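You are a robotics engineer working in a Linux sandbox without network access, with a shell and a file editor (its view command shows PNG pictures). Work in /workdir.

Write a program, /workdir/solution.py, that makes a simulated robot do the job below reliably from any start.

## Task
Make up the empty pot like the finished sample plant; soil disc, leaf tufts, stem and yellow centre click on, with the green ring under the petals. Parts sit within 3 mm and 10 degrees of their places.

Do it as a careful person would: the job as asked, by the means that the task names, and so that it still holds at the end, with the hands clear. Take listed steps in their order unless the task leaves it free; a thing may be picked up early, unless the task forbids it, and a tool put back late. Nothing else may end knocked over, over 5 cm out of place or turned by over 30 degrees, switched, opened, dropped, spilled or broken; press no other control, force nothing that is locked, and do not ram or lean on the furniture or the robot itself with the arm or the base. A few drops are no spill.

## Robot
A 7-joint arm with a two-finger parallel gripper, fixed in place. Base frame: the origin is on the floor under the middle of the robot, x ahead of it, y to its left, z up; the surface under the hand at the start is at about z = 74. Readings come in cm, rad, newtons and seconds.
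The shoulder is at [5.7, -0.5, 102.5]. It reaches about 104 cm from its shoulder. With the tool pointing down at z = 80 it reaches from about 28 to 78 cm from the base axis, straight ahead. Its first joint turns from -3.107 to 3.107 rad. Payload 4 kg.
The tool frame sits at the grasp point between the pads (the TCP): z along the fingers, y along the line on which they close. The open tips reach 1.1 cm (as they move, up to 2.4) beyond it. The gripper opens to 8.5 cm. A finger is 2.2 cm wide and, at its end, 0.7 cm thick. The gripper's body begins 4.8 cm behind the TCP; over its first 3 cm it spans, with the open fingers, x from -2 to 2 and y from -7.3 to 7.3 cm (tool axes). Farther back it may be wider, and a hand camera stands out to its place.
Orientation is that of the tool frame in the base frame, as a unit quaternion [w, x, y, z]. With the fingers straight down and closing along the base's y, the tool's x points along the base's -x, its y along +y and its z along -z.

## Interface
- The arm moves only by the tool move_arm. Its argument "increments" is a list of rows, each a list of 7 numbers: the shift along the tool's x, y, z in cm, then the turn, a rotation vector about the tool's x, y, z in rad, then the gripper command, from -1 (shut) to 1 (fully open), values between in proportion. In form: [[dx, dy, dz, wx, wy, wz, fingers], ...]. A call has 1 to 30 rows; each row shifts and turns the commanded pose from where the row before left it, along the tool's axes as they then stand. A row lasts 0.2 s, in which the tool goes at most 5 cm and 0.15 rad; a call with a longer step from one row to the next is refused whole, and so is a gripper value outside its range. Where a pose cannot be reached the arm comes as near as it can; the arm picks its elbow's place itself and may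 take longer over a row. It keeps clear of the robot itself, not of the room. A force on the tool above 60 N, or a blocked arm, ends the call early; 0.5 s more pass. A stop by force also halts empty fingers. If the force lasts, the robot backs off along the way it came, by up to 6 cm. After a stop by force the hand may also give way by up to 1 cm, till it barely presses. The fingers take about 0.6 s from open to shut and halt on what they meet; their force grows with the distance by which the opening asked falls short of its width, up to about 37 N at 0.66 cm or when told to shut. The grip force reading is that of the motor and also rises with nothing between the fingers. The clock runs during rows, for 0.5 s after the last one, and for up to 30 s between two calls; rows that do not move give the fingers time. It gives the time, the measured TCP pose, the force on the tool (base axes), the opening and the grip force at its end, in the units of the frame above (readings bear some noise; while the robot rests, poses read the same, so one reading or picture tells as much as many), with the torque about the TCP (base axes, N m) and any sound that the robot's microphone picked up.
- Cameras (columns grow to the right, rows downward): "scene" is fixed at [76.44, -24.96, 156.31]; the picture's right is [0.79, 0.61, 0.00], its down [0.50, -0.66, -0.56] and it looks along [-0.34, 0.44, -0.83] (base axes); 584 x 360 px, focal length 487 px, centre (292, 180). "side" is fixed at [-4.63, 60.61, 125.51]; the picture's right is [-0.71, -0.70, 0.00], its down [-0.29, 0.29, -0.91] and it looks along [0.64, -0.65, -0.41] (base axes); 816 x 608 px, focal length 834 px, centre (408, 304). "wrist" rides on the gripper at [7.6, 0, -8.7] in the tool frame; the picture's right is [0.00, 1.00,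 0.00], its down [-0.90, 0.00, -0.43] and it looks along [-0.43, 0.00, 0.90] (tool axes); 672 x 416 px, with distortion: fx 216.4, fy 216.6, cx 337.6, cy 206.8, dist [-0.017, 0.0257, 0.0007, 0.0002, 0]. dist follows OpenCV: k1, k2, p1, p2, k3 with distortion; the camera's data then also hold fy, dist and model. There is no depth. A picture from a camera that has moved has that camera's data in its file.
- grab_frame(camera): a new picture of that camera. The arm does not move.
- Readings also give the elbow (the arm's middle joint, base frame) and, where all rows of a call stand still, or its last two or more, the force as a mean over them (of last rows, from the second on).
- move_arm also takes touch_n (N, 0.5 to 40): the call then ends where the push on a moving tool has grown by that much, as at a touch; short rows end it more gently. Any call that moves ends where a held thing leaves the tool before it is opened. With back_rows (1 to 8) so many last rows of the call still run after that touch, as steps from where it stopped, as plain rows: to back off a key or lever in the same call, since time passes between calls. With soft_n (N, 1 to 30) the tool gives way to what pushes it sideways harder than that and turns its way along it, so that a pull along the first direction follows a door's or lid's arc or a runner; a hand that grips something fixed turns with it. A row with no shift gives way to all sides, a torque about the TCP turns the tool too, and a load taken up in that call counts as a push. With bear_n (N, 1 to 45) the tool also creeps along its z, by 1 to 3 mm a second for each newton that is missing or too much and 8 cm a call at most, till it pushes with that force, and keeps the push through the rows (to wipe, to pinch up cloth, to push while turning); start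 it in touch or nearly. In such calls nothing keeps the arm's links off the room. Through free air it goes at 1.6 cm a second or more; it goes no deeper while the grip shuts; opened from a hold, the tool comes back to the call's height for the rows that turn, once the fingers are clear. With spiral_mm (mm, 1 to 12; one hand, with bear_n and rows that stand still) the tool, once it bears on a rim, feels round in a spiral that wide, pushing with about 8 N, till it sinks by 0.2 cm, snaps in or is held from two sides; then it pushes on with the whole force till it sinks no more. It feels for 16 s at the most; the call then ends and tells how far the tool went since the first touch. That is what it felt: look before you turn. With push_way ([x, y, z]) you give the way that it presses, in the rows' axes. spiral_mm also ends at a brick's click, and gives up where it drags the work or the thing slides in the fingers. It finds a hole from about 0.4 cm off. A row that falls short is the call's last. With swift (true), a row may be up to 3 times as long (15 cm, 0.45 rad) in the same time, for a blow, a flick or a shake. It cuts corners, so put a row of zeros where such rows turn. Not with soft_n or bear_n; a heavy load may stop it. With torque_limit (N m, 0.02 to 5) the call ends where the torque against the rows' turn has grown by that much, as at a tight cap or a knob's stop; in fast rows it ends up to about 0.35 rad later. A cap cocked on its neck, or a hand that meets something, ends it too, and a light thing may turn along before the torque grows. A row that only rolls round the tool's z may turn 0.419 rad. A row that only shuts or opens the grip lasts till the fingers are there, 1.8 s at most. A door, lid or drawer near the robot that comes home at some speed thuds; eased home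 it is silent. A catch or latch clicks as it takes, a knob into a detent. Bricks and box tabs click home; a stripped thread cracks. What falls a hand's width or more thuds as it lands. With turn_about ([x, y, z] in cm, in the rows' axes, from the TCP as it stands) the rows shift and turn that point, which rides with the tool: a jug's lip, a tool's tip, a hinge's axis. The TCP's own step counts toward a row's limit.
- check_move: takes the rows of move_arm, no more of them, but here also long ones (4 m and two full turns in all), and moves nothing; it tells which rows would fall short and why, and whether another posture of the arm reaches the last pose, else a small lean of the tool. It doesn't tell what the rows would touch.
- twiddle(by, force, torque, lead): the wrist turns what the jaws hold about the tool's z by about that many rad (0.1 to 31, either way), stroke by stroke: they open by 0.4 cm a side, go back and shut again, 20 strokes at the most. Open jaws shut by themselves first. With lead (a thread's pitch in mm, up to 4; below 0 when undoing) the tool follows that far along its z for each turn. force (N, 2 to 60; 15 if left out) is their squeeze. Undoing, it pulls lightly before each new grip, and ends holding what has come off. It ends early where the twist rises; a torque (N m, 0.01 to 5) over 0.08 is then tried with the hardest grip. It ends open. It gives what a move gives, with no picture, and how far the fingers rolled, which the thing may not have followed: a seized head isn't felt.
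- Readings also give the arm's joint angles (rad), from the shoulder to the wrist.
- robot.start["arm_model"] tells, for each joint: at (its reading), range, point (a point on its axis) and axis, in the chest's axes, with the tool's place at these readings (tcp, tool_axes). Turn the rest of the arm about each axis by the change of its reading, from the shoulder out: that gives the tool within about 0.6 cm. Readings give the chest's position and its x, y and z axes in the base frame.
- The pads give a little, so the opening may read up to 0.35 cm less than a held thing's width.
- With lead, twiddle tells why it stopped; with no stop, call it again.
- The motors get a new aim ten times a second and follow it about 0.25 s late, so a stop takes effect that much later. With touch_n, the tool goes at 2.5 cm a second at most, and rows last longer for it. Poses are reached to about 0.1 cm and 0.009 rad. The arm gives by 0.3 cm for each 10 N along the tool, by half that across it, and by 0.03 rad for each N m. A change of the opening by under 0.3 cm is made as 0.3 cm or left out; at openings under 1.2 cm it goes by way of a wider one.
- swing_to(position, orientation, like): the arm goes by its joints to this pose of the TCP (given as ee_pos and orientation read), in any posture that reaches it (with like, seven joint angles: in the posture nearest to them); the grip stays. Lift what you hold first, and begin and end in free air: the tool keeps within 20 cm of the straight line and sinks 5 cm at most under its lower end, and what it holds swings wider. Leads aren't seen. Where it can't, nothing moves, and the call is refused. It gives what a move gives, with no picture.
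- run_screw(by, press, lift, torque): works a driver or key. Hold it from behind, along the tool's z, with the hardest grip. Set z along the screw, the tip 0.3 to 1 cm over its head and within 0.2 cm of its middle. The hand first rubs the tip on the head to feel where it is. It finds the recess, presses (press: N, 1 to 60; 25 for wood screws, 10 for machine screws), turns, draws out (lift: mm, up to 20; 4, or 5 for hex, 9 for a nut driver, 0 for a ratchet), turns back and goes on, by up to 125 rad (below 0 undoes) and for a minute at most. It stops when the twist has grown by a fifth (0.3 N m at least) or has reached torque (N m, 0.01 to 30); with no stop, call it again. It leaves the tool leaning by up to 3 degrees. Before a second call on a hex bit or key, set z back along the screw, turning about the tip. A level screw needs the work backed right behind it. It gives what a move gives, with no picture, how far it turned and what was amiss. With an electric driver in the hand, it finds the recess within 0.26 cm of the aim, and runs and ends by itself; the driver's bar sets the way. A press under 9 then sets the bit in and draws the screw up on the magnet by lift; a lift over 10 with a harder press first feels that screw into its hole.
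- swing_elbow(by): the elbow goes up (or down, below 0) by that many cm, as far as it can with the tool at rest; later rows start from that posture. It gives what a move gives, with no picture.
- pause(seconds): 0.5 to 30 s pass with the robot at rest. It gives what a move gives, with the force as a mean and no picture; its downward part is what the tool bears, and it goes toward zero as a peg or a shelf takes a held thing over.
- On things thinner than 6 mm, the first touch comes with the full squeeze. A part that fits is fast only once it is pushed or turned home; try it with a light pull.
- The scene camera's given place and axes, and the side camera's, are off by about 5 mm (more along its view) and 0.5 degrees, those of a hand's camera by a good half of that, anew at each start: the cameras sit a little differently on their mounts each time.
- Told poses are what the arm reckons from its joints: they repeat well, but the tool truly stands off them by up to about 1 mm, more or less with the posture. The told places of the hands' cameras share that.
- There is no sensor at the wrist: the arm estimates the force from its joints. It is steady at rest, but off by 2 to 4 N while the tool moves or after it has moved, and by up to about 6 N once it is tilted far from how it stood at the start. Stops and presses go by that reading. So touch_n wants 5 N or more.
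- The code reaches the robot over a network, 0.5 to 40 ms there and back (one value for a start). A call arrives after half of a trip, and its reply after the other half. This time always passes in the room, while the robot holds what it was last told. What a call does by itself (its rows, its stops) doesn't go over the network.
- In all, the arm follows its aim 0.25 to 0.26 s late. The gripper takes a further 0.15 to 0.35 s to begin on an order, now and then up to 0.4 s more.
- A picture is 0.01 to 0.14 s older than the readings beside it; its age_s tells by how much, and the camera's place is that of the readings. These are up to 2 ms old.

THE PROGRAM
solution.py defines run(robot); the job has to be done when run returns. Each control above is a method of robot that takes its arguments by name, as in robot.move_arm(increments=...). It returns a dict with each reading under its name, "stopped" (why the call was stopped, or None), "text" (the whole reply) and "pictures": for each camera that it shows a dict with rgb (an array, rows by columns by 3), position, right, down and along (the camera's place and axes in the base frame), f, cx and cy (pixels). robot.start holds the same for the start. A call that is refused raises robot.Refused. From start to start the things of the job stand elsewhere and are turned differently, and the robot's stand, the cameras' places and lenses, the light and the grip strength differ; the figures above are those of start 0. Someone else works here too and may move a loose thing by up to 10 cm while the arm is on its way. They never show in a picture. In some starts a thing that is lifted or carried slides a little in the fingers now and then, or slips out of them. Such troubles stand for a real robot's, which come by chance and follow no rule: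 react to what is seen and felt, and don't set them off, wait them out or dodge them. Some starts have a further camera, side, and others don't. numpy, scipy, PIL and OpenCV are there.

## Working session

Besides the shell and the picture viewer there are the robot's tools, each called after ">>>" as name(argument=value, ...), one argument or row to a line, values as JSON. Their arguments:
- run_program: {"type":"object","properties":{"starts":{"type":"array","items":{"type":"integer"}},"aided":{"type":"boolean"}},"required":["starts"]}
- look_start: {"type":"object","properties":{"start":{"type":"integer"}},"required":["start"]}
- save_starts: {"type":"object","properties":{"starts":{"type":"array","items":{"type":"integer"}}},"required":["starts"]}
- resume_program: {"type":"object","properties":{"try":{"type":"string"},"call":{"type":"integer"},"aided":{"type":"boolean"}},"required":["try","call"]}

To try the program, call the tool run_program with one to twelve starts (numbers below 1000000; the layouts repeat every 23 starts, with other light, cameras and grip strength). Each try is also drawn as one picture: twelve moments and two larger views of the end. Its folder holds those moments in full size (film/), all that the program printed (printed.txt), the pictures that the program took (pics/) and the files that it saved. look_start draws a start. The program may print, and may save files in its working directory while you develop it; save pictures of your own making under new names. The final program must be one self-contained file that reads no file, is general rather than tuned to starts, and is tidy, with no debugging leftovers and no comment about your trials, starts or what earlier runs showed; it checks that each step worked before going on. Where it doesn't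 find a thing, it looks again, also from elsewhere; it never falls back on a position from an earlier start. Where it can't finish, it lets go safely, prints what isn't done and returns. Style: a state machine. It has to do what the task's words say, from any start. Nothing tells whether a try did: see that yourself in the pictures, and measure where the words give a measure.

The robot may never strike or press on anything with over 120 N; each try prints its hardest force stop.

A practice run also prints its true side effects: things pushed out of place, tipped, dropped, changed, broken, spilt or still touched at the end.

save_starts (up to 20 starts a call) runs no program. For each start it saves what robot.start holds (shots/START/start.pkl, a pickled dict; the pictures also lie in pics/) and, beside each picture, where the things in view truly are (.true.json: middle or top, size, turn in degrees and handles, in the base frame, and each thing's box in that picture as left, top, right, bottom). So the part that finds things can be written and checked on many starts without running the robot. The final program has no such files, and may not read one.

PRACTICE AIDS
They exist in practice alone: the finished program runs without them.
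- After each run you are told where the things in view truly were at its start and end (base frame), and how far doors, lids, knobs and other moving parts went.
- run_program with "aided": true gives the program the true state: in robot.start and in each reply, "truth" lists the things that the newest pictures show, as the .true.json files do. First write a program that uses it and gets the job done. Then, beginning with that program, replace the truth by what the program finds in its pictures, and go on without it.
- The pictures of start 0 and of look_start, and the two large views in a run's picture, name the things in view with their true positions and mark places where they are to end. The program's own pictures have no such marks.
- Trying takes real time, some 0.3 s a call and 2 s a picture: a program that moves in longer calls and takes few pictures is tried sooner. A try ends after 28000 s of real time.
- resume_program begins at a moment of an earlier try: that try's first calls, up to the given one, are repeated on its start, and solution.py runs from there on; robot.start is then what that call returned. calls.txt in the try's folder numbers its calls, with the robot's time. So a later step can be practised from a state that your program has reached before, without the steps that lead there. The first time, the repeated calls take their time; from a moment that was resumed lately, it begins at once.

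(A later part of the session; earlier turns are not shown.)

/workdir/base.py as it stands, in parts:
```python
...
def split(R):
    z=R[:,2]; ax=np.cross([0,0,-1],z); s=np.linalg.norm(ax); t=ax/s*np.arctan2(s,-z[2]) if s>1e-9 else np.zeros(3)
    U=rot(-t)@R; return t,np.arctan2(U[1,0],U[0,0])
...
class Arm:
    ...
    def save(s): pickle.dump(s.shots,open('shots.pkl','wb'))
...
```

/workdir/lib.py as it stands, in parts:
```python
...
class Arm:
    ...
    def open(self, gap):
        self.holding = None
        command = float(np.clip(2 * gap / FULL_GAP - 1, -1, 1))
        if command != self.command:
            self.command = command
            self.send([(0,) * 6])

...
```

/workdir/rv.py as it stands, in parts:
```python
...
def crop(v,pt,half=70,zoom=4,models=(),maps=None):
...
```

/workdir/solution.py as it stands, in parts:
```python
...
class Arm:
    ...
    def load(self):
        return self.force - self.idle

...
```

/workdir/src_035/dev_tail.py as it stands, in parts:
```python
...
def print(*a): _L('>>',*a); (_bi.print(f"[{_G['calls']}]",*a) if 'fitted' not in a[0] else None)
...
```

```bash
cd /workdir && sed -n 1130,1848p solution.py
```

```text
MAX_SETBACKS = 14
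MAX_TRIES = 20
MAX_TAPS = 18
SKIM = 0.05  # how near the finger tips may come to the ground


def likeliest_offset(misses):
    """The likeliest sideways error of the aim that these misses have not ruled out."""
    span = np.linspace(-0.5, 0.5, 41)
    offsets = box(span, span, [0])
    belief = np.exp(-np.sum(offsets ** 2, axis=1) / (2 * 0.16 ** 2))
    for miss in misses:
        belief *= 1 - 0.97 * np.exp(-(np.linalg.norm((offsets - miss)[:, :2], axis=1) / 0.11) ** 4)
    return offsets[np.argmax(cv2.GaussianBlur(belief.reshape(41, 41), (0, 0), 2))]


def reaching(position, heading, pitch=0.0):
    """A pose of the hand here with the least further pitch outwards that the arm can take."""
    outward = level(outwards(position))
    for extra in np.arange(0, 0.6, 0.05):
        tool = frame(position, turn(np.cross(outward, UP) * extra) @ hand_axes(heading, pitch))
        if strain(tool) < np.inf:
            return tool
    return None


class Job:
    """A state machine: each state does one step and returns the next state."""

    def __init__(self, robot):
        self.robot, self.arm = robot, Arm(robot)
        self.board = self.plan = self.bare = self.pot = None
        self.loose, self.clutter = [], []
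        self.seated = []       # parts in place, with their poses in the pot's frame
        self.part = None       # the loose part that is being worked on
        self.held = None       # its pose in the tool frame, while it is held
        self.place = None      # its place, in the pot's frame
        self.seat = None       # the same place in the base frame, as last measured
        self.shunned = []      # headings of the hand from which it could not be taken
        self.grasps = self.aims = self.setbacks = 0
        self.laid_flat = self.calibrated = False

    def run(self):
        state = self.find_work
        while state:
            try:
                state = state()
            except (Setback, self.robot.Refused, ValueError, cv2.error) as trouble:
                self.setbacks += 1
                print(f'{state.__name__}: {trouble}')
                if state == self.give_up:
                    return
                state = self.recover if self.setbacks <= MAX_SETBACKS else self.give_up

    # ------------------------------------------------ what is where

    @property
    def wanted(self):
        return ASSEMBLY[len(self.seated):]

    def plant(self):
        if self.pot is None:
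            return []
        return [self.pot] + [Thing(thing.kind, self.pot.pose @ thing.pose) for thing in self.seated]

    def plant_model(self):
        return POT.model + [solid for thing in self.seated for solid in model_at(thing.kind.model, thing.pose)]

    def in_hand(self, view=None):
        tool = self.arm.tool if view is None else view.tool
        return [] if self.held is None else [Thing(self.part.kind, tool @ self.held)]

    def surroundings(self, *ignored):
        return [thing for thing in self.plant() + self.loose + self.clutter
                if thing not in ignored and not (thing is self.part and self.held is not None)]

    def posts(self, *ignored):
        pins = [(*place(self.board, [x, y, 0])[:2], 0.4, BOARD_Z + 0.8)
                for x, y in BOARD_PINS if self.board is not None]
        return np.array(pins + [post for thing in self.surroundings(*ignored) for post in thing.posts()])

    def body(self):
        """Points of the hand and of what it holds (tool frame)."""
        load = [] if self.held is None else Thing(self.part.kind, self.held).solids()
        return np.vstack([hand_points(self.arm.gap)] + load)

    def travel(self, goal, *ignored):
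        self.arm.follow(route(self.arm.tool, goal, self.body(), self.posts(*ignored)))

    def straighten(self):
        """Take a contorted arm back to its usual posture, high above the table."""
        if self.arm.contorted:
            heading = outwards(self.arm.tool[:3, 3])
            station = frame(SHOULDER + 66 * level(heading) + 20 * UP, hand_axes(heading, 0.96))
            with suppress(Setback):
                self.travel(station)
            if self.arm.tool[2, 3] > SHOULDER[2]:
                self.arm.unfold(station)

    def look(self):
        """A view in which a held part counts as part of the hand."""
        view = self.arm.look()
        view.load = view.outline([solid for thing in self.in_hand() for solid in thing.solids()], 3)
        return view

    def look_round(self, target, heading, sides=(1, -1)):
        """Close views of a point from its left (1), its right (-1) or from behind (0)."""
        ahead, left = level(heading), level(heading + np.pi / 2)
        body, posts, views = self.body(), self.posts(), []
        for side in sides:
            options = []
            for back, aside in ((3, 6), (3, 3), (0, 6), (0, 3), (-3, 6), (-3, 3), (6, 3)):
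                position = target + 6 * UP - (back + 6 * (side == 0)) * ahead + side * aside * left
                position[2] += rise_needed(place(frame(position, hand_axes(heading)), body), posts, 2.0)
                tool = reaching(position, heading)
                if tool is not None:
                    tool[2, 3] += rise_needed(place(tool, body), posts, 1.5)
                    options.append((tool[2, 3] - 1.2 * aside + 0.4 * abs(back - 3) + strain(tool, 1), tool))
            if options:
                self.travel(min(options, key=lambda option: option[0])[1])
                views.append(self.look())
        return views

    # ------------------------------------------------ states: getting to know the table

    def find_work(self):
        """Unfold the arm and turn it until the camera has the whole board in view."""
        arm = self.arm
        first = heading = outwards(arm.tool[:3, 3])
        arm.open(FULL_GAP)
        arm.shift(max(0, 108 - arm.tool[2, 3]) * UP)
        for attempt, sweep in enumerate((0.8, -0.8, 1.6, -1.6, 0, 0, 0)):
            station = frame(SHOULDER + 50 * level(heading) + 6 * UP, hand_axes(heading, 0.35))
            arm.follow([station]) if attempt else arm.unfold(station)
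            self.board, size = find_board([arm.look()])
            if self.board is not None and np.all(size > 0.9 * BOARD_SIZE):
                break
            heading = first + sweep if self.board is None else outwards(self.board[:3, 3])
        if self.board is None:
            raise Setback('the board is not in sight')
        return self.survey

    def survey(self):
        """Look over the table from several stations and find all that is still needed."""
        self.arm.open(FULL_GAP)
        views = []
        for stations in (((-20, -22), (0, -22), (0, 5), (0, 32), (-20, 32), (-20, 5)),
                         ((-28, -9), (-10, -36), (-10, -9), (8, -9), (8, 18), (-10, 18), (-10, 44), (-28, 18))):
            # Each round twists the elbow a little, so it goes the way that untwists it.
            for x, y in stations[::-1] if self.arm.joints[2] > 0 else stations:
                tools = (reaching(place(self.board, [x - 5.7 + out, y, 102]), bearing(self.board[:, 0]), 0.2 - out / 27)
                         for out in range(0, 16, 2))
                tool = next((tool for tool in tools if tool is not None), None)
                if tool is not None:
                    self.travel(tool)
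                    views.append(self.look())
            missing = self.take_stock(views)
            if not missing:
                return self.steady_pot if not self.seated else self.choose
        for kind in missing:
            if kind.colour != 'drab':
                self.loose += find_perched(kind, views, self.plan, self.surroundings())
        if self.pot is None or not any(thing.kind is self.wanted[0] for thing in self.loose):
            raise Setback('not found: ' + ', '.join(kind.name for kind in missing))
        return self.steady_pot if not self.seated else self.choose

    def take_stock(self, views):
        """Find everything in the survey's views; gives the kinds that are missing."""
        if not self.calibrated:
            self.arm.eye.mounting, self.calibrated = calibrate(views), True
            board, size = find_board(views)
            if np.all(size > 0.9 * BOARD_SIZE):
                self.board = board
        self.plan = Plan(self.board, (-45, -55), (35, 60), 0.3)
        self.plan.mark_table(views)
        self.bare = self.plan.occupied(views, 'wood', TABLE_Z)
        self.clutter = find_clutter(self.plan, views)
        self.loose, self.part = [], None
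        if not (self.seated and self.track_plant(views)):
            self.find_plant(views)
        missing = list(self.wanted)
        for thing in find(self.wanted, views, self.plan, self.surroundings()):
            if thing.kind in missing and not (self.pot and apart(thing.middle, self.pot.middle) < 4.5):
                missing.remove(thing.kind)
                self.loose.append(thing)
        return missing + [POT] * (self.pot is None)

    def track_plant(self, views):
        """Bring the pot's pose up to date if it is still about where it was."""
        spin = 0.05 if self.seated else 0
        others = [thing for thing in self.surroundings() if thing in self.loose + self.clutter]
        pose, score = fit(self.plant_model(), self.pot.pose, views, (0.6, 0.6, 0), 0, spin, others)
        if score > 0.72:
            self.pot.pose = pose
        return score > 0.72

    def find_plant(self, views):
        """Find the pot afresh, with whatever it already holds."""
        if not self.seated:
            self.pot = next(iter(find([POT], views, self.plan, self.clutter)), None)
            return
        found = self.plan.occupied(views, 'drab', BOARD_Z + 6.5) | self.plan.occupied(views, 'green', BOARD_Z + 6.5)
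        model, options = self.plant_model(), []
        for points in self.plan.blobs(found, POT.radius):
            centre = points.mean(axis=0)
            poses = [frame(centre + self.plan.ground(centre) * UP, turn(UP * angle))
                     for angle in np.arange(24) * np.pi / 12]
            pose = max(poses, key=lambda pose: agreement(patches_of(model, pose, views, self.clutter), pose))
            if apart(centre, self.pot.middle) < 18:
                pose = fit(model, pose, views, (1.5, 1.5, 0), 0, 0.3, self.clutter)[0]
                pose = spun_to_match(model, pose, views, self.clutter)
                options.append(fit(model, pose, views, (0.5, 0.5, 0), 0, 0.1, self.clutter, blurs=(2, 1)))
        pose, score = max(options, key=lambda option: option[1], default=(None, 0))
        if score < 0.55:
            raise Setback('the pot is not in sight')
        self.pot.pose = pose

    def steady_pot(self):
        """See that the pot stands flat; one that hangs over the board's edge is slid clear."""
        home = self.pot.middle
        for _ in range(4):
            views = self.look_round(self.pot.point(POT.height + 2), outwards(self.pot.middle), (1, 0, -1))
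            found = find([POT], views, self.plan, self.surroundings(self.pot), self.pot.middle)
            if not found:
                raise Setback('the pot is not where it was')
            self.pot = found[0]
            foot = self.pot.pose[:3, 3]
            inside = self.plan.inside(foot)
            inward = unit([self.plan.inside(foot + step) - inside for step in np.diag([0.1, 0.1, 0])])
            if lean(self.pot.pose) > 0.04 and -4.8 < inside < 1:
                slide = -inward * (4.7 + inside)
            elif lean(self.pot.pose) > 0.06:
                slide = unit(self.pot.pose[:3, 2] * [1, 1, 0]) * 1.5
            elif -1 < inside < 3:
                slide = inward * (4 - inside)
            else:
                break
            allowed = 4.4 - apart(self.pot.middle, home) + 3.75 * lean(self.pot.pose)
            if allowed < 0.4:
                break
            wall = (self.pot.point(2.0) - 4.35 * unit(slide)) * [1, 1, 0] + (BOARD_Z + 1.3) * UP
            self.push(self.pot, wall, unit(slide), min(np.linalg.norm(slide), allowed), 2.5)
        return self.choose

    def push(self, thing, contact, way, distance, run_up):
        """Push a thing along with the shut fingers' tips at this point; tells whether there was room to."""
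        body, posts = hand_points(0), self.posts(thing)
        slants = [0 * UP] + [np.cross(level(bearing(way) + side), UP) * slant
                             for side in np.arange(8) * np.pi / 4 for slant in (0.35, 0.5)]
        options = []
        for heading in bearing(way) + np.arange(8) * np.pi / 4:
            for slant in slants:
                axes = turn(slant) @ hand_axes(heading)
                points = body @ axes.T
                height = points[:, 2] - points[:, 2].min()
                tool = frame(contact - way * np.max(points[height < 1.5] @ way) - UP * points[:, 2].min(), axes)
                start, end = shifted(tool, -run_up * way), shifted(tool, distance * way)
                cost = strain(start) + strain(end) + np.linalg.norm(slant)
                if cost < np.inf and clearance(place(tool, body)[height > 4], thing.posts()) > 0.2:
                    room = min(clearance(place(pose, body), posts) for pose in (start, tool, end))
                    options += [(cost - room / 2, start)] * bool(room > 0.15)
        if not options:
            return False
        start = min(options, key=lambda option: option[0])[1]
        self.arm.open(0)
        self.travel(shifted(start, 3 * UP))
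        if not self.arm.feel(-3 * UP, 8, 0.5):
            self.arm.feel((run_up + distance) * way, 12, 0.4)
            self.arm.shift(-run_up * way)
            thing.pose = shifted(thing.pose, distance * way)
        self.arm.shift(10 * UP)
        return True

    # ------------------------------------------------ states: taking a part

    def choose(self):
        """Pick the next part in the order of assembly."""
        if not self.wanted:
            return self.finish
        candidates = [thing for thing in self.loose if thing.kind is self.wanted[0]]
        if not candidates:
            return self.survey
        self.part = min(candidates, key=lambda thing: apart(thing.middle, self.pot.middle))
        return self.inspect

    def inspect(self):
        """Measure the part from close by; it may no longer be where the survey saw it."""
        part = self.part
        self.grasps += 1
        if self.grasps > MAX_TRIES:
            return self.give_up
        self.straighten()
        tool = self.plan_grasp(part.kind) if lean(part.pose) < 1 else None
        heading = outwards(part.middle) if tool is None else tilt_and_heading(tool)[1]
        sides = (1, 0, -1) if part.kind in (DISC, PETALS) or lean(part.pose) > 1 or part.perched else (1, -1)
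        if part.kind in (SEPALS, CENTRE) and 1 < lean(part.pose) < 2:
            # Its two ends differ little, so each is looked at from well out in front of it.
            heading += wrap(2 * (bearing(part.pose[:, 2]) + np.pi / 2 - heading)) / 2
< truncated lines 299-427 >
... it is a little towards freer ground."""
        part, kind = self.part, self.part.kind
        target = part.point(kind.hold if kind.height > 5 and lean(part.pose) > 1 else kind.height / 2)
        hull = place(part.pose, lathe(*kind.hull))
        near = hull[np.linalg.norm((hull - target)[:, :2], axis=1) < kind.radius + 0.7]
        self.shunned = []
        for way in sorted(map(level, np.arange(16) * np.pi / 8), key=lambda way: self.crowding(target + 3 * way)):
            contact = target + way * np.min((near - target) @ way)
            contact[2] = 0.25 + self.plan.ground(contact - np.outer([0, 2.2], way), -1.2).max()
            blocked = self.plan.ground(hull + 3 * way).max() > hull[:, 2].min() + 0.6
            if contact[2] < near[:, 2].max() - 0.3 and not blocked and self.push(part, contact, way, 3, 0.8):
                return self.inspect
        raise Setback(f'no free way to take the {kind.name}')

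    def foot_hidden(self):
        """Whether a tall part is held at such a pitch that the camera looks along it."""
        return self.part.kind.height > 5 and self.held[0, 2] > 0.15

    def measure_hold(self, view):
        """Correct the held part's pose in the hand; one view cannot tell how low a small one hangs."""
        kind, others = self.part.kind, self.surroundings()
        view.load = None
        pose = view.tool @ self.held
        ahead = unit(np.cross(view.tool[:3, 1], pose[:3, 2]))
        axes = np.array([ahead, np.cross(pose[:3, 2], ahead), pose[:3, 2]]).T
        pivot = kind.hold * UP
        if kind.height > 5:
            pose, score = fit(kind.mark, pose, [view], (0, 0, 0), (0.1, 0.1, 0), 0, others, pivot, axes)
        elif kind is CENTRE:
            pose, score = fit(kind.model, pose, [view], (0.3, 0, 0), others=others, axes=axes)
        else:
            starts = [pose @ frame(axes=turn(UP * spin)) for spin in ([0] if kind is DISC else spins_of(kind))]
            pose, score = max((fit(kind.model, start, [view], (0.3, 0.3, 0.4 * (kind is DISC)), 0, 0.2, others,
                                   pivot, axes) for start in starts), key=lambda result: result[1])
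            if kind is PETALS:
                tilted, score = fit(kind.model, pose, [view], (0.3, 0.3, 0), (0.1, 0.1, 0), 0.1, others, pivot, axes)
                pose = tilted if lean(seen_from(pose, tilted)) > 0.1 else pose
            hole_is_dark = unit(view.camera[:3, 3] - pose[:3, 3]) @ pose[:3, 2] < 0.87
            if kind.mark and hole_is_dark:
                holed, sharpness = fit(kind.mark, pose, [view], (0.2, 0.2, 0), axes=axes, blurs=(2, 1))
                pose = holed if sharpness > 0.5 else pose
        held = seen_from(view.tool, pose)
        between_pads = abs(place(held, pivot)[1]) < 0.25
        if score > 0.45 and between_pads:
            self.held = held

    def lay_flat(self):
        """Put the held part down on a bare piece of the table, as upright as can be."""
        arm, part, kind = self.arm, self.part, self.part.kind
        if kind.height > 5 and not self.foot_hidden():
            self.measure_hold(self.look())
        body, posts = self.body(), self.posts()
        spare = cv2.distanceTransform(self.bare, cv2.DIST_L2, 5) * self.plan.cell
        spots = self.plan.points(spare > 5.5)[::97]
        spots = [spot for spot in spots if 42 < np.hypot(*spot[:2]) < 62
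                 and clearance(lathe((3.5, 0), (0, 0)) + spot + TABLE_Z * UP, posts) >= 3]
        righting = swing(self.held[:3, 2], -UP)
        shares = np.linspace(1, 0, 2 + int(np.linalg.norm(righting) / 0.08))
        best = (np.inf, None)
        for spot in sorted(spots, key=lambda spot: apart(spot, part.middle) - 0.5 * apart(spot, self.pot.middle))[:12]:
            for heading in outwards(spot) + np.arange(-5, 6) * 0.45:
                for share in shares:
                    tool = frame(axes=hand_axes(heading) @ turn(share * righting))
                    tool[:3, 3] = spot - place(tool @ self.held, kind.height / 2 * UP) * [1, 1, 0]
                    tool[2, 3] += TABLE_Z - place(tool, body)[:, 2].min()
                    cost = strain(tool) + strain(shifted(tool, 10 * UP)) + 6 * lean(tool @ self.held)
                    cost += 0.03 * apart(spot, part.middle)
                    if cost < best[0]:
                        points = place(tool, body)
                        if (np.min((points[:, 2] - self.plan.ground(points))[body[:, 2] < -3]) > 1.3
                                and clearance(points, posts) > 1.5):
                            best = (cost, tool)
        if best[1] is None:
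            raise Setback('no room to put the part down')
        self.travel(shifted(best[1], 2.5 * UP))
        further = arm.slid * max(0, place(best[1], hand_points(arm.gap))[:, 2].min() - TABLE_Z - 0.8)
        arm.feel(-(2.8 + further) * UP, 5)
        arm.shift(0.15 * UP)
        pose = arm.tool @ self.held
        if lean(pose) < 1:
            pose = frame(place(pose, kind.height / 2 * UP) * [1, 1, 0] + TABLE_Z * UP, turn(UP * bearing(pose[:, 0])))
        part.pose, part.perched, self.held, self.laid_flat, self.shunned = pose, False, None, True, []
        arm.open(kind.opening)
        arm.shift(UP * (3 + further + kind.height - kind.hold))
        return self.inspect

    # ------------------------------------------------ states: fitting a part

    def plan_fitting(self):
        """Choose the part's place and the side from which the hand brings it there."""
        kind, options = self.part.kind, []
        taken = [thing.pose[:3, 3] for thing in self.seated if thing.kind is TUFT]
        offsets = [peg for peg in PEGS if all(apart(peg, other) > 1 for other in taken)] if kind is TUFT else [0 * UP]
        for offset in offsets:
            for spin in np.arange(120) * np.pi / 60:
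                pose = frame(offset + kind.seat * UP, turn(UP * spin))
                tool = self.pot.pose @ pose @ np.linalg.inv(self.held)
                side = bearing(np.cross(UP, seen_from(self.pot.pose, tool)[:3, 1]))
                cost = strain(tool) + strain(shifted(tool, 8 * UP), 0.5)
                if kind is DISC:
                    cost += 5 * abs(np.sin(2 * (bearing((self.pot.pose @ pose)[:, 0]) - outwards(self.pot.middle))))
                elif kind is TUFT:
                    cost += 10 * abs(wrap(side - bearing(offset)))
                elif kind is STEM:
                    cost += 3 * abs(np.sin(2 * side))
                options.append((cost, pose))
        cost, self.place = min(options, key=lambda option: option[0])
        return cost < np.inf

    def tool_over_seat(self, height, offset=(0, 0, 0)):
        return shifted(self.seat @ frame(height * UP) @ np.linalg.inv(self.held), offset)

    def aim(self):
        """Carry the part to the pot and measure its place and its pose in the hand."""
        arm, kind = self.arm, self.part.kind
        self.aims += 1
        if self.aims > 3 or not self.plan_fitting():
            return self.lay_flat
        self.seat = self.pot.pose @ self.place
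        ahead = unit(np.cross(UP, self.tool_over_seat(0)[:3, 1]))
        left = np.cross(UP, ahead)
        offsets = {DISC: [7 * UP - 7 * ahead], TUFT: [4 * UP]}.get(
            kind, [(6.5 if kind is STEM else 2) * UP + 6 * side * left for side in (1, -1)])
        views = []
        for offset in offsets:
            tool = within_reach(self.tool_over_seat(kind.entry, offset))
            arm.follow([tool]) if views else self.travel(tool)
            views.append(self.look())
        if arm.slid:
            return self.lay_flat
        if not (self.track_plant(views) and self.measure_seat(views)):
            top = self.pot.point(kind.seat + kind.height)
            self.find_plant(self.look_round(top, outwards(top), (1, 0, -1)))
            return self.aim
        self.measure_hold(views[-1])
        return self.insert

    def measure_seat(self, views):
        """Sharpen the place on the peg or the pin that takes the part; tells whether that was seen."""
        kind = self.part.kind
        tufts = [thing for thing in self.plant() if thing.kind is TUFT]
        self.seat = self.pot.pose @ self.place
        if kind is TUFT:
            pose, score = fit(PEG_MODEL, self.seat, views, (0.2, 0.2, 0), others=tufts, blurs=(2, 1))
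            if score > 0.35:
                self.seat = pose
            return score > 0.15
        if kind.seat > STEM.seat:
            stem, below = self.plant()[ASSEMBLY.index(STEM) + 1], self.plant()[-1]
            start = frame(stem.pose[:3, 3], below.pose[:3, :3])
            model = STEM.model[1:]
            if below.kind is not STEM:
                model = STEM.model[1:3] + model_at(below.kind.model, seen_from(start, below.pose))
                model += painted('green', lathe((0.27, below.kind.seat - STEM.seat + 0.9), (0.27, 12.48)))
            pose, score = fit(model, start, views, (0.4, 0.4, 0), 0, 0.3 * bool(below.kind.period), tufts,
                              blurs=(3, 1.5, 1))
            if score > 0.5:
                self.seat = shifted(self.seat, pose[:3, 3] - start[:3, 3])
        return True

    def offset_from_seat(self, tool=None):
        return ((self.arm.tool if tool is None else tool) @ self.held - self.seat)[:3, 3]

    def short_of_entry(self):
        """How far the held part is above the height at which it first meets what takes it."""
        return self.offset_from_seat()[2] - self.part.kind.entry

    def lower(self, offset):
        """Bring the part exactly over this spot of its place and lower it until it touches."""
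        arm, kind = self.arm, self.part.kind
        if self.short_of_entry() < 0.4:
            arm.shift((0.8 - self.short_of_entry()) * UP)
        goal = self.tool_over_seat(kind.entry + 0.7, offset)
        arm.follow([goal])
        for _ in range(2):
            error = self.offset_from_seat(goal) - self.offset_from_seat()
            if np.max(np.abs(error) / [0.055, 0.055, 0.3]) > 1:
                arm.shift(error)
        arm.tare()
        arm.feel(-(kind.entry + 1.4) * UP)

    def hang_lower(self, drop):
        """Take the part to be this much lower in the hand, at the same spot in the picture."""
        sight = self.held[:3, 3] - CAMERA_AT
        self.held = shifted(self.held, sight * drop / max(-sight @ self.held[:3, 2], 5))

    def rub_in(self):
        """Get the disc into the pot; if it lands on the rim, it feels round."""
        self.lower(0 * UP)
        if self.short_of_entry() > -0.6:
            self.arm.bear(8, spiral_mm=5)
        return self.short_of_entry() < -0.6

    def tap_in(self):
        """Get the part onto its peg or pin by light taps, since rubbing would rock it or the plant."""
        misses, entry = [], self.part.kind.entry
        for _ in range(MAX_TAPS):
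            self.lower(likeliest_offset([self.offset_from_seat(tool) for tool in misses]))
            if self.short_of_entry() < -max(0.3, entry / 4):
                return True
            if not misses and self.part.kind is not CENTRE or self.short_of_entry() > 0.35:
                self.hang_lower(np.clip(self.short_of_entry() - 0.05, -entry / 6, 1))
            misses.append(self.arm.tool)
        return False

    def insert(self):
        """Lower the part until it has found its way in, and see that it goes home."""
        arm, kind = self.arm, self.part.kind
        arm.follow([self.tool_over_seat(kind.entry + max(self.short_of_entry(), 1))])
        arm.snapped = False
        entered = (self.rub_in() if kind is DISC else self.tap_in()) and self.offset_from_seat()[2] > -0.55
        if entered and kind.clicks:
            grip, arm.holding = arm.holding, None
            arm.press_home(arm.tool[2, 3] - self.offset_from_seat()[2] - 0.6)
            if arm.snapped or arm.tug():
                return self.release
            arm.holding = grip
        elif entered:
            if self.offset_from_seat()[2] > 0.35:
                arm.bear(7)
                arm.ease()
            if self.short_of_entry() < -0.7:
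                return self.release
        arm.ease()
        arm.shift((1.5 - self.short_of_entry()) * UP)
        print(f'the {kind.name} did not go in')
        return self.lay_flat if entered else self.aim

    def release(self):
        """Let go of the fitted part, draw back and see that it stays."""
        arm, part, kind = self.arm, self.part, self.part.kind
        up = self.seat[:3, 2]
        pose = seen_from(self.pot.pose, arm.tool @ self.held)
        self.held = None
        arm.open(kind.width + 0.9)
        arm.shift(up * (kind.height - kind.hold + kind.depth + 2.5))
        self.loose.remove(part)
        self.seated.append(Thing(kind, frame(self.place[:3, 3], turn(UP * bearing(pose[:, 0])))))
        if kind is DISC:
            self.pot.pose = self.pot.pose @ frame(axes=self.seated[0].pose[:3, :3])
            self.seated[0].pose = frame(self.place[:3, 3])
        view = self.look()
        self.track_plant([view])
        pose = self.plant()[-1].pose
        others = [thing for thing in self.plant()[1:-1] if thing.kind is TUFT]
        if not kind.clicks and fit(kind.model, pose, [view], (0.2, 0.2, 0), 0, 0.2, others)[1] < 0.4:
            self.seated.pop()
            raise Setback(f'the {kind.name} did not stay in its place')
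        print(f'{kind.name} fitted')
        self.part, self.shunned, self.grasps, self.laid_flat = None, [], 0, False
        return self.choose

    # ------------------------------------------------ states: ending and recovering

    def recover(self):
        """Get clear of everything, put down what is still held and start again from what can be seen."""
        arm = self.arm
        arm.holding = None
        arm.shift(np.clip(104 - arm.tool[2, 3], 0, 5) * UP)
        self.straighten()
        if self.held is not None:
            arm.shut()
            if arm.gap > 0.6:
                arm.holding = arm.gap
                return self.lay_flat
        self.held = None
        return self.survey if self.board is not None else self.find_work

    def park(self):
        heading = outwards(self.arm.tool[:3, 3])
        self.travel(frame(SHOULDER + 32 * level(heading) + 6 * UP, hand_axes(heading, 0.3)))

    def finish(self):
        self.park()
        print('not done: a part has popped loose again' if self.arm.popped else 'the plant is made up')

    def give_up(self):
        """Say what is left undone, put down what is held and get out of the way."""
        arm = self.arm
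        print('not done: ' + ', '.join(kind.name for kind in self.wanted))
        with suppress(Setback, self.robot.Refused):
            if self.held is not None:
                self.lay_flat()
        if self.held is not None:
            self.held = arm.holding = None
            arm.feel((TABLE_Z + 3 - arm.tool[2, 3]) * UP, 5, 0.5)
            arm.open(self.part.kind.opening)
            arm.shift(10 * UP)
        self.park()


def run(robot):
    Job(robot).run()
```

```bash
cd /workdir && cat > heads.py <<'E'
import sys,glob,json
from PIL import Image, ImageDraw
import numpy as np
run=sys.argv[1]
tiles=[]
for d in sorted(glob.glob(f'/workdir/runs/{run}_*')):
    f=sorted(glob.glob(d+'/film/11_*.png'))[0]
    im=Image.open(f).convert('RGB'); a=np.asarray(im).astype(float)
    tiles.append((d.split('start')[-1],im))
W=4
sheet=Image.new('RGB',(W*480,((len(tiles)+W-1)//W)*300))
for i,(n,im) in enumerate(tiles):
    t=im.resize((480,300),Image.LANCZOS); ImageDraw.Draw(t).text((4,14),n,fill=(255,255,0))
    sheet.paste(t,((i%W)*480,(i//W)*300))
sheet.save('/workdir/v/ends.png')
E
python3 heads.py 035
```

```text
(no output)
```

View /workdir/v/ends.png

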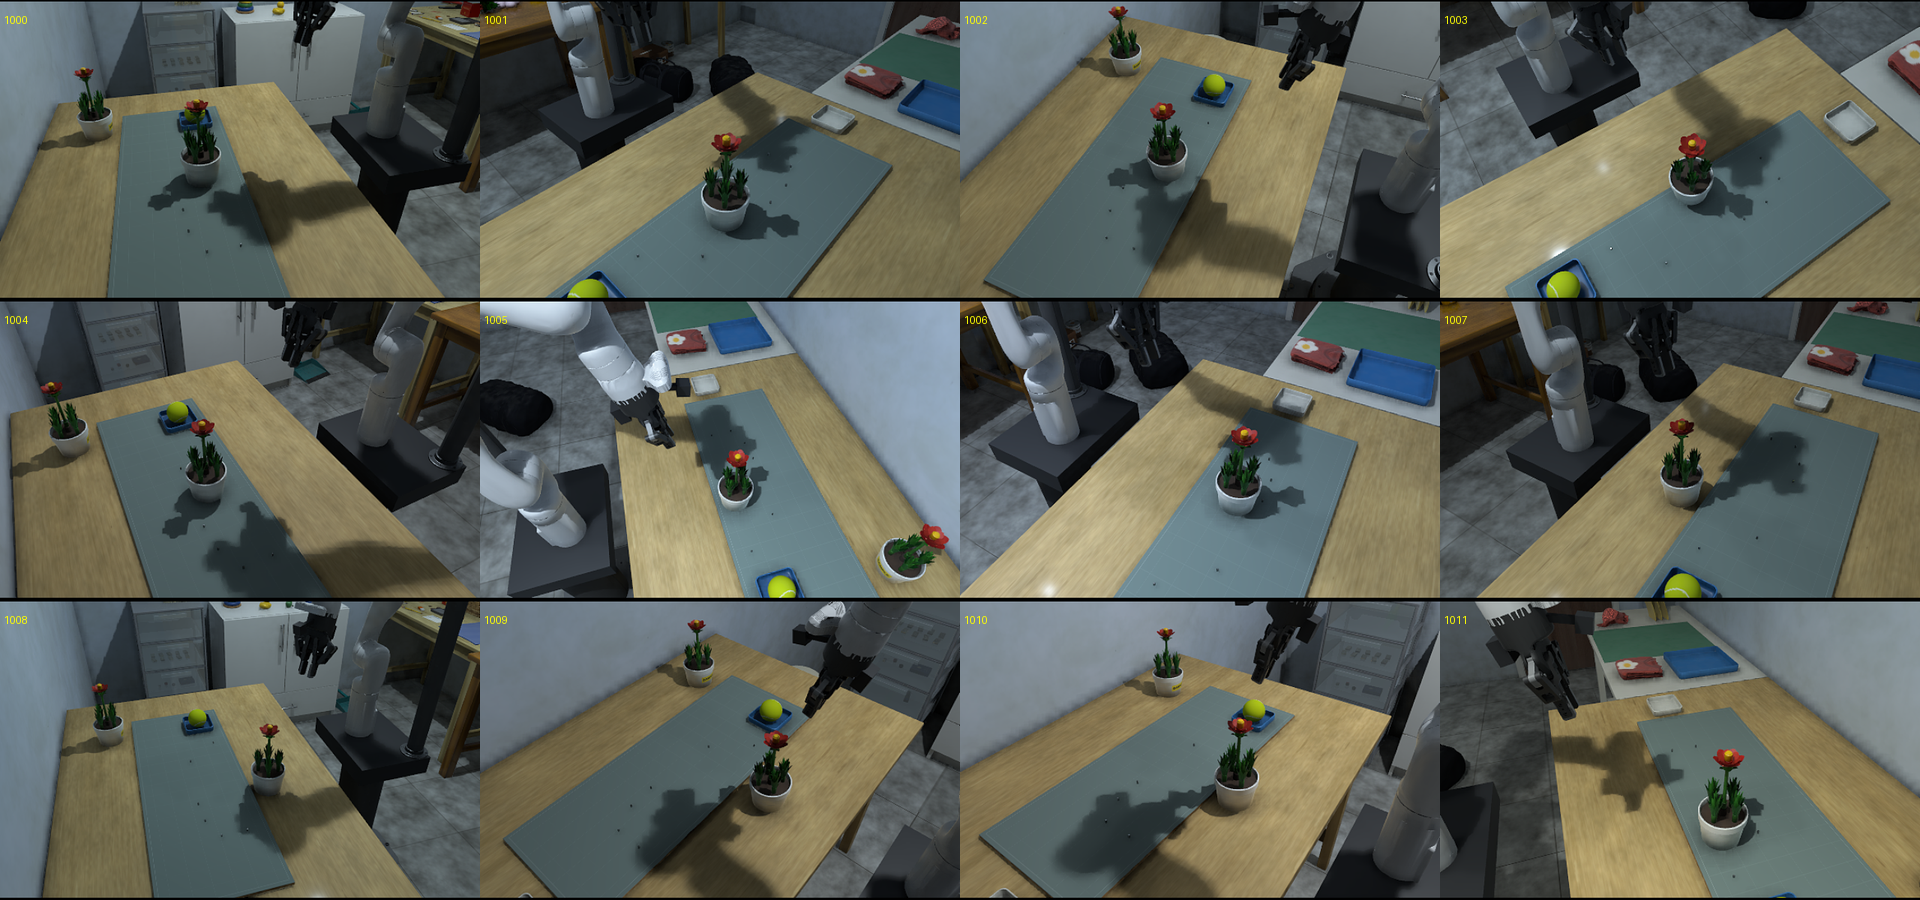

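```bash
cd /workdir && cat > lastw.py <<'E'
import sys,glob,json
from PIL import Image, ImageDraw
run=sys.argv[1]
ds=sorted(glob.glob(f'/workdir/runs/{run}_*'))
W=4;TW,TH=400,400
sheet=Image.new('RGB',(W*TW,((len(ds)+W-1)//W)*TH))
import numpy as np
for i,d in enumerate(ds):
    fs=sorted(glob.glob(d+'/pics/*_wrist.png'))
    im=Image.open(fs[-1]).convert('RGB')
    t=im.crop((338-100,130,338+100,330)).resize((TW,TH),Image.LANCZOS)
    a=np.asarray(t).astype(float); a=255*(np.clip(a/np.percentile(a,99.5),0,1))**0.8
    t=Image.fromarray(a.astype('uint8'))
    ImageDraw.Draw(t).text((4,4),d.split('start')[-1],fill=(255,255,0))
    sheet.paste(t,((i%W)*TW,(i//W)*TH))
sheet.save('/workdir/v/lastw.png')
E
python3 lastw.py 035
```

```text
(no output)
```

View /workdir/v/lastw.png

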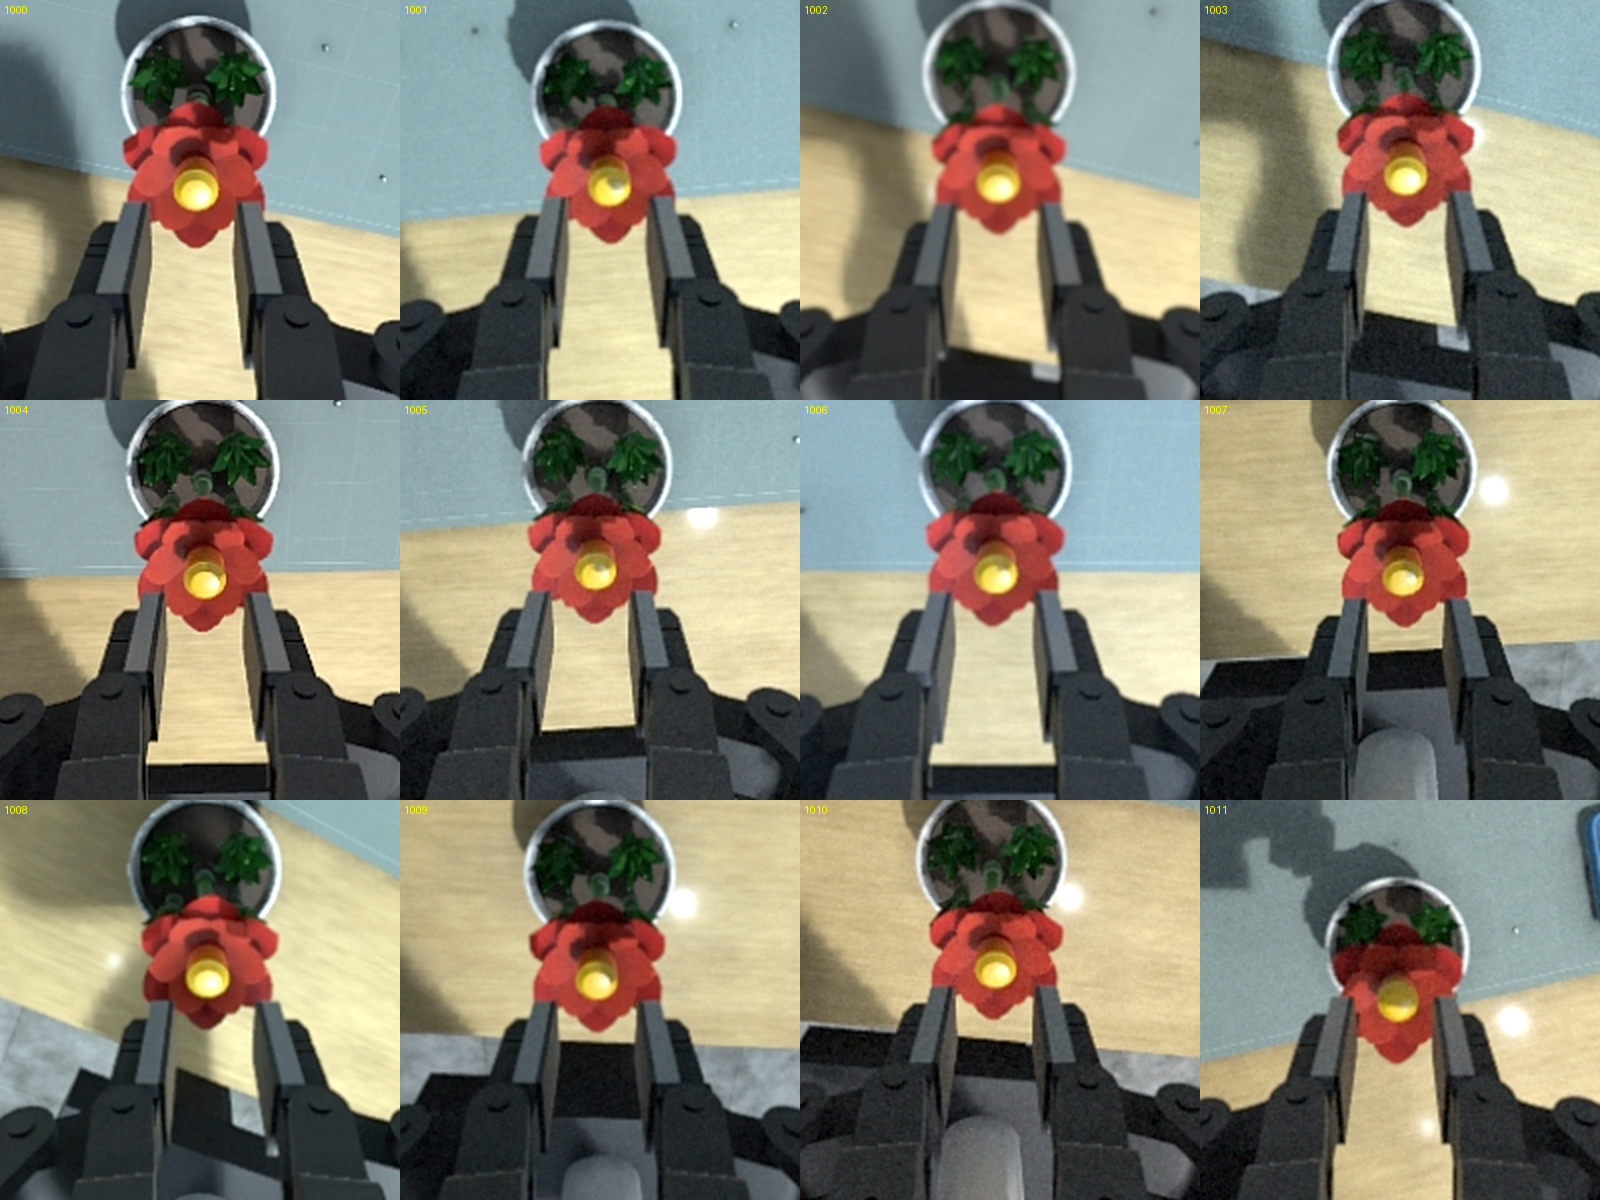

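```bash
cd /workdir && python3 - <<'E'
from PIL import Image, ImageDraw
import json, numpy as np
d='runs/035_start1001/pics/'
ns=[259,261,264,266,269,279,281,293]
sheet=Image.new('RGB',(4*450,2*400))
for i,n in enumerate(ns):
    im=Image.open(d+f'{n:03d}_wrist.png').convert('RGB')
    j=json.load(open(d+f'{n:03d}_wrist.json'))
    print(n,j['position'],j['along'])
    t=im.crop((338-150,100,338+150,366)).resize((450,400),Image.LANCZOS)
    a=np.asarray(t).astype(float); a=255*(np.clip(a/np.percentile(a,99.5),0,1))**0.8
    t=Image.fromarray(a.astype('uint8')); ImageDraw.Draw(t).text((4,4),str(n),fill=(255,255,0))
    sheet.paste(t,((i%4)*450,(i//4)*400))
sheet.save('v/a.png')
E
sed -n 1428,1560p solution.py
```

```text
259 [67.11, -13.05, 107.69] [-0.1544, 0.4023, -0.9024]
261 [54.02, -18.74, 91.67] [0.224, 0.3702, -0.9016]
264 [56.69, -2.8, 96.18] [0.2268, 0.367, -0.9022]
266 [46.85, -7.41, 90.9] [0.224, 0.3689, -0.9021]
269 [48.61, -15.55, 84.47] [0.3961, 0.6321, -0.6661]
279 [60.93, 6.1, 105.06] [-0.16, -0.7349, -0.6591]
281 [72.55, 3.68, 105.18] [-0.1539, -0.735, -0.6604]
293 [54.4, -0.97, 110.91] [-0.384, -0.0027, -0.9234]
            sides = (1.7, 0, -1.7)
        top = part.middle * [1, 1, 0] + UP * max(post[3] for post in part.posts())
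        views = []
        for heading in (heading, outwards(top) + 0.7, outwards(top) - 0.7):
            views += self.look_round(top, heading, sides)
            scene = views, self.plan, self.surroundings(part), part.middle
            found = len(views) > 1 and (find_perched(part.kind, *scene) if part.perched else find([part.kind], *scene))
            if found:
                moved = apart(found[0].middle, part.middle)
                part.pose = found[0].pose
                return self.inspect if moved > 3 else self.grasp
        raise Setback(f'the {part.kind.name} is not where it was')

    def grasp_at(self, kind, spin, pitch):
        """The tool's pose on the part, turned about its axis and pitched about the closing line.

        A slanted pad reaches lowest with one corner, so a low part is taken near that corner.
        """
        pose = self.part.pose
        fallen = lean(pose) > 1
        axes = pose[:3, :3] if kind is PETALS else turn(UP * bearing(pose[:, 2])) @ turn([0, lean(pose), 0])
        axes = axes @ hand_axes(spin, pitch)
        slant = np.arccos(np.clip(-axes[2, 2], -1, 1)) if fallen else abs(pitch)
        if slant > 1.05:
            return None
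        hold = self.part.point(kind.height / 2 if fallen and kind in (SEPALS, CENTRE) else kind.hold)
        room = hold[2] - (self.plan.ground(hold) + SKIM if fallen else self.part.point(kind.floor)[2])
        from_edge = min(PAD_HALF_WIDTH, room / max(2 * np.sin(slant), 0.01))
        depth = min(max(kind.depth, 0.7 * fallen), (room - from_edge * np.sin(slant)) / np.cos(slant))
        if depth < 0.11:
            return None
        in_tool = [-np.sign(axes[2, 0]) * (PAD_HALF_WIDTH - from_edge), 0, finger_tip(kind.width) - depth]
        return frame(hold - axes @ in_tool, axes)

    def plan_grasp(self, kind):
        """The best free way to take the part: as straight along its axis as reach and room allow."""
        tilted = lean(self.part.pose)
        spins = np.arange(6) * np.pi / 3 if kind is PETALS else np.arange(24) * np.pi / 12
        pitches = np.arange(-31, 32) / 10 if tilted > 1 else np.arange(-8, 9) / 10
        posts, options = self.posts(self.part), []
        for spin in spins:
            for pitch in pitches:
                tool = self.grasp_at(kind, spin, pitch)
                if tool is None or abs(tool[2, 1]) > (0.05 if tilted > 1 else 0.35):
                    continue
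                shun = sum(abs(np.sin(tilt_and_heading(tool)[1] - heading)) < 0.5 for heading in self.shunned)
                cost = (strain(tool) + strain(shifted(tool, 10 * UP), 0.5) + 3 * shun + 3 * abs(tool[2, 1])
                        + (4 if pitch > 0 or tilted > 1 else 6) * abs(pitch))
                if cost < np.inf:
                    options.append((cost, tool))
        opened = hand_points(kind.opening)
        body = np.vstack([opened, hand_points(kind.width)])
        best = (np.inf, None)
        for cost, tool in sorted(options, key=lambda option: option[0]):
            if cost > best[0]:
                break
            points = place(tool, body)
            room = clearance(points, posts)
            height = points[:, 2] - self.plan.ground(points)
            behind = height[body[:, 2] < -3].min()
            cost += 3 * max(0, 1.3 - room) + 20 * max(0, 0.25 - room) + max(0, 2.5 - behind)
            cost += 8 * max(0, (SKIM if tilted > 1 else 0.15) - height.min())
            if room > -0.3 and behind > 1.2 and height.min() > -0.25 and cost < best[0]:
                best = (cost, shifted(tool, max(0, SKIM - height.min()) * UP))
        return best[1]

    def grasp(self):
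        """Come down on the part after a last look, close on it and lift it."""
        arm, part, kind = self.arm, self.part, self.part.kind
        tool = self.plan_grasp(kind)
        if tool is None and kind.height > 5 and lean(part.pose) > 1:
            kind = by_its_foot(kind)
            tool = self.plan_grasp(kind)
        if tool is None or len(self.shunned) >= 2:
            return self.nudge
        back = part.pose[:3, 2] if lean(part.pose) < 1 else UP
        grip = seen_from(part.pose, tool)
        arm.open(kind.opening)
        top = max(post[3] for post in part.posts())
        standoff = top + 0.6 - (tool[2, 3] - finger_tip(kind.opening)) if lean(part.pose) < 1 else 3.5
        self.travel(shifted(tool, max(standoff, 2.2) * back), part)
        last = self.look()
        others = self.surroundings(part)
        lengthwise = 0 if lean(part.pose) > 1 and kind.height > 5 else 0.3
        pose, score = fit(kind.model, part.pose, [last], (lengthwise, 0.3, 0), others=others,
                          axes=turn(UP * bearing(part.pose[:, 2])), blurs=(3, 1.5, 1))
        if score < (0.5 if self.grasps < 3 else 0.3) or apart(pose[:3, 3], part.pose[:3, 3]) > 0.6:
            arm.shift(3 * UP)
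            return self.inspect
        part.pose = pose
        tool = pose @ grip
        arm.follow([shifted(tool, back * (back @ (arm.tool[:3, 3] - tool[:3, 3])))])
        arm.feel(tool[:3, 3] - arm.tool[:3, 3], 7, 0.4)
        if np.linalg.norm(arm.tool[:3, 3] - tool[:3, 3]) < 0.3:
            held = seen_from(arm.tool, part.pose)
            arm.shut()
            if abs(arm.gap - kind.width) < 0.45:
                held[1, 3] -= place(held, kind.hold * UP)[1]
                self.held, arm.holding, self.aims = held, arm.gap, 0
                self.lift(kind.hold)
                crooked = kind is not DISC and lean(part.pose) > (0.1 if self.laid_flat else 0.035)
                awkward = self.foot_hidden() or (abs(held[0, 2]) > 0.45 and not self.laid_flat)
                return self.lay_flat if crooked or awkward else self.aim
        print(f'missed the {kind.name}')
        self.shunned.append(tilt_and_heading(tool)[1])
        arm.open(kind.opening)
        arm.shift((standoff + 2) * back)
        return self.inspect

    def lift(self, hold):
        """Lift the part that was just taken; one that is caught under the plant's leaves is drawn out first."""
        part, height = self.part, self.part.kind.height
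        leaves = [post for thing in self.plant() if thing.kind is TUFT for post in thing.posts()]
        if part.perched and height > 5 and clearance(part.point(np.linspace(0, height)[:, None]), leaves) < 0.5:
            way = unit(part.point(hold) - part.middle)
            if way[:2] @ (part.point(hold) - self.pot.middle)[:2] > 0:
                self.arm.feel(0.3 * UP + 0.7 * height * np.maximum(way, [-1, -1, 0]), 7, 0.5)
        self.arm.feel(1.5 * UP, 25, 0.5)
        self.arm.shift((6.5 if part.perched else 2.5) * UP)

    def crowding(self, point):
        """How little room the hand would have round a part at this spot."""
        x, y, radius, top = self.posts(self.part).T
        lack = np.minimum(top - TABLE_Z, 6) + 2 + radius - np.hypot(x - point[0], y - point[1])
        lack = np.r_[lack, 3.5 - abs(self.plan.inside(point) + 0.5), abs(np.hypot(*point[:2]) - 55) - 18]
        return np.sum(np.exp(lack / 1.5))

    def nudge(self):
        """Push a part that cannot be taken where it is a little towards freer ground."""
        part, kind = self.part, self.part.kind
        target = part.point(kind.hold if kind.height > 5 and lean(part.pose) > 1 else kind.height / 2)
        hull = place(part.pose, lathe(*kind.hull))
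        near = hull[np.linalg.norm((hull - target)[:, :2], axis=1) < kind.radius + 0.7]
```

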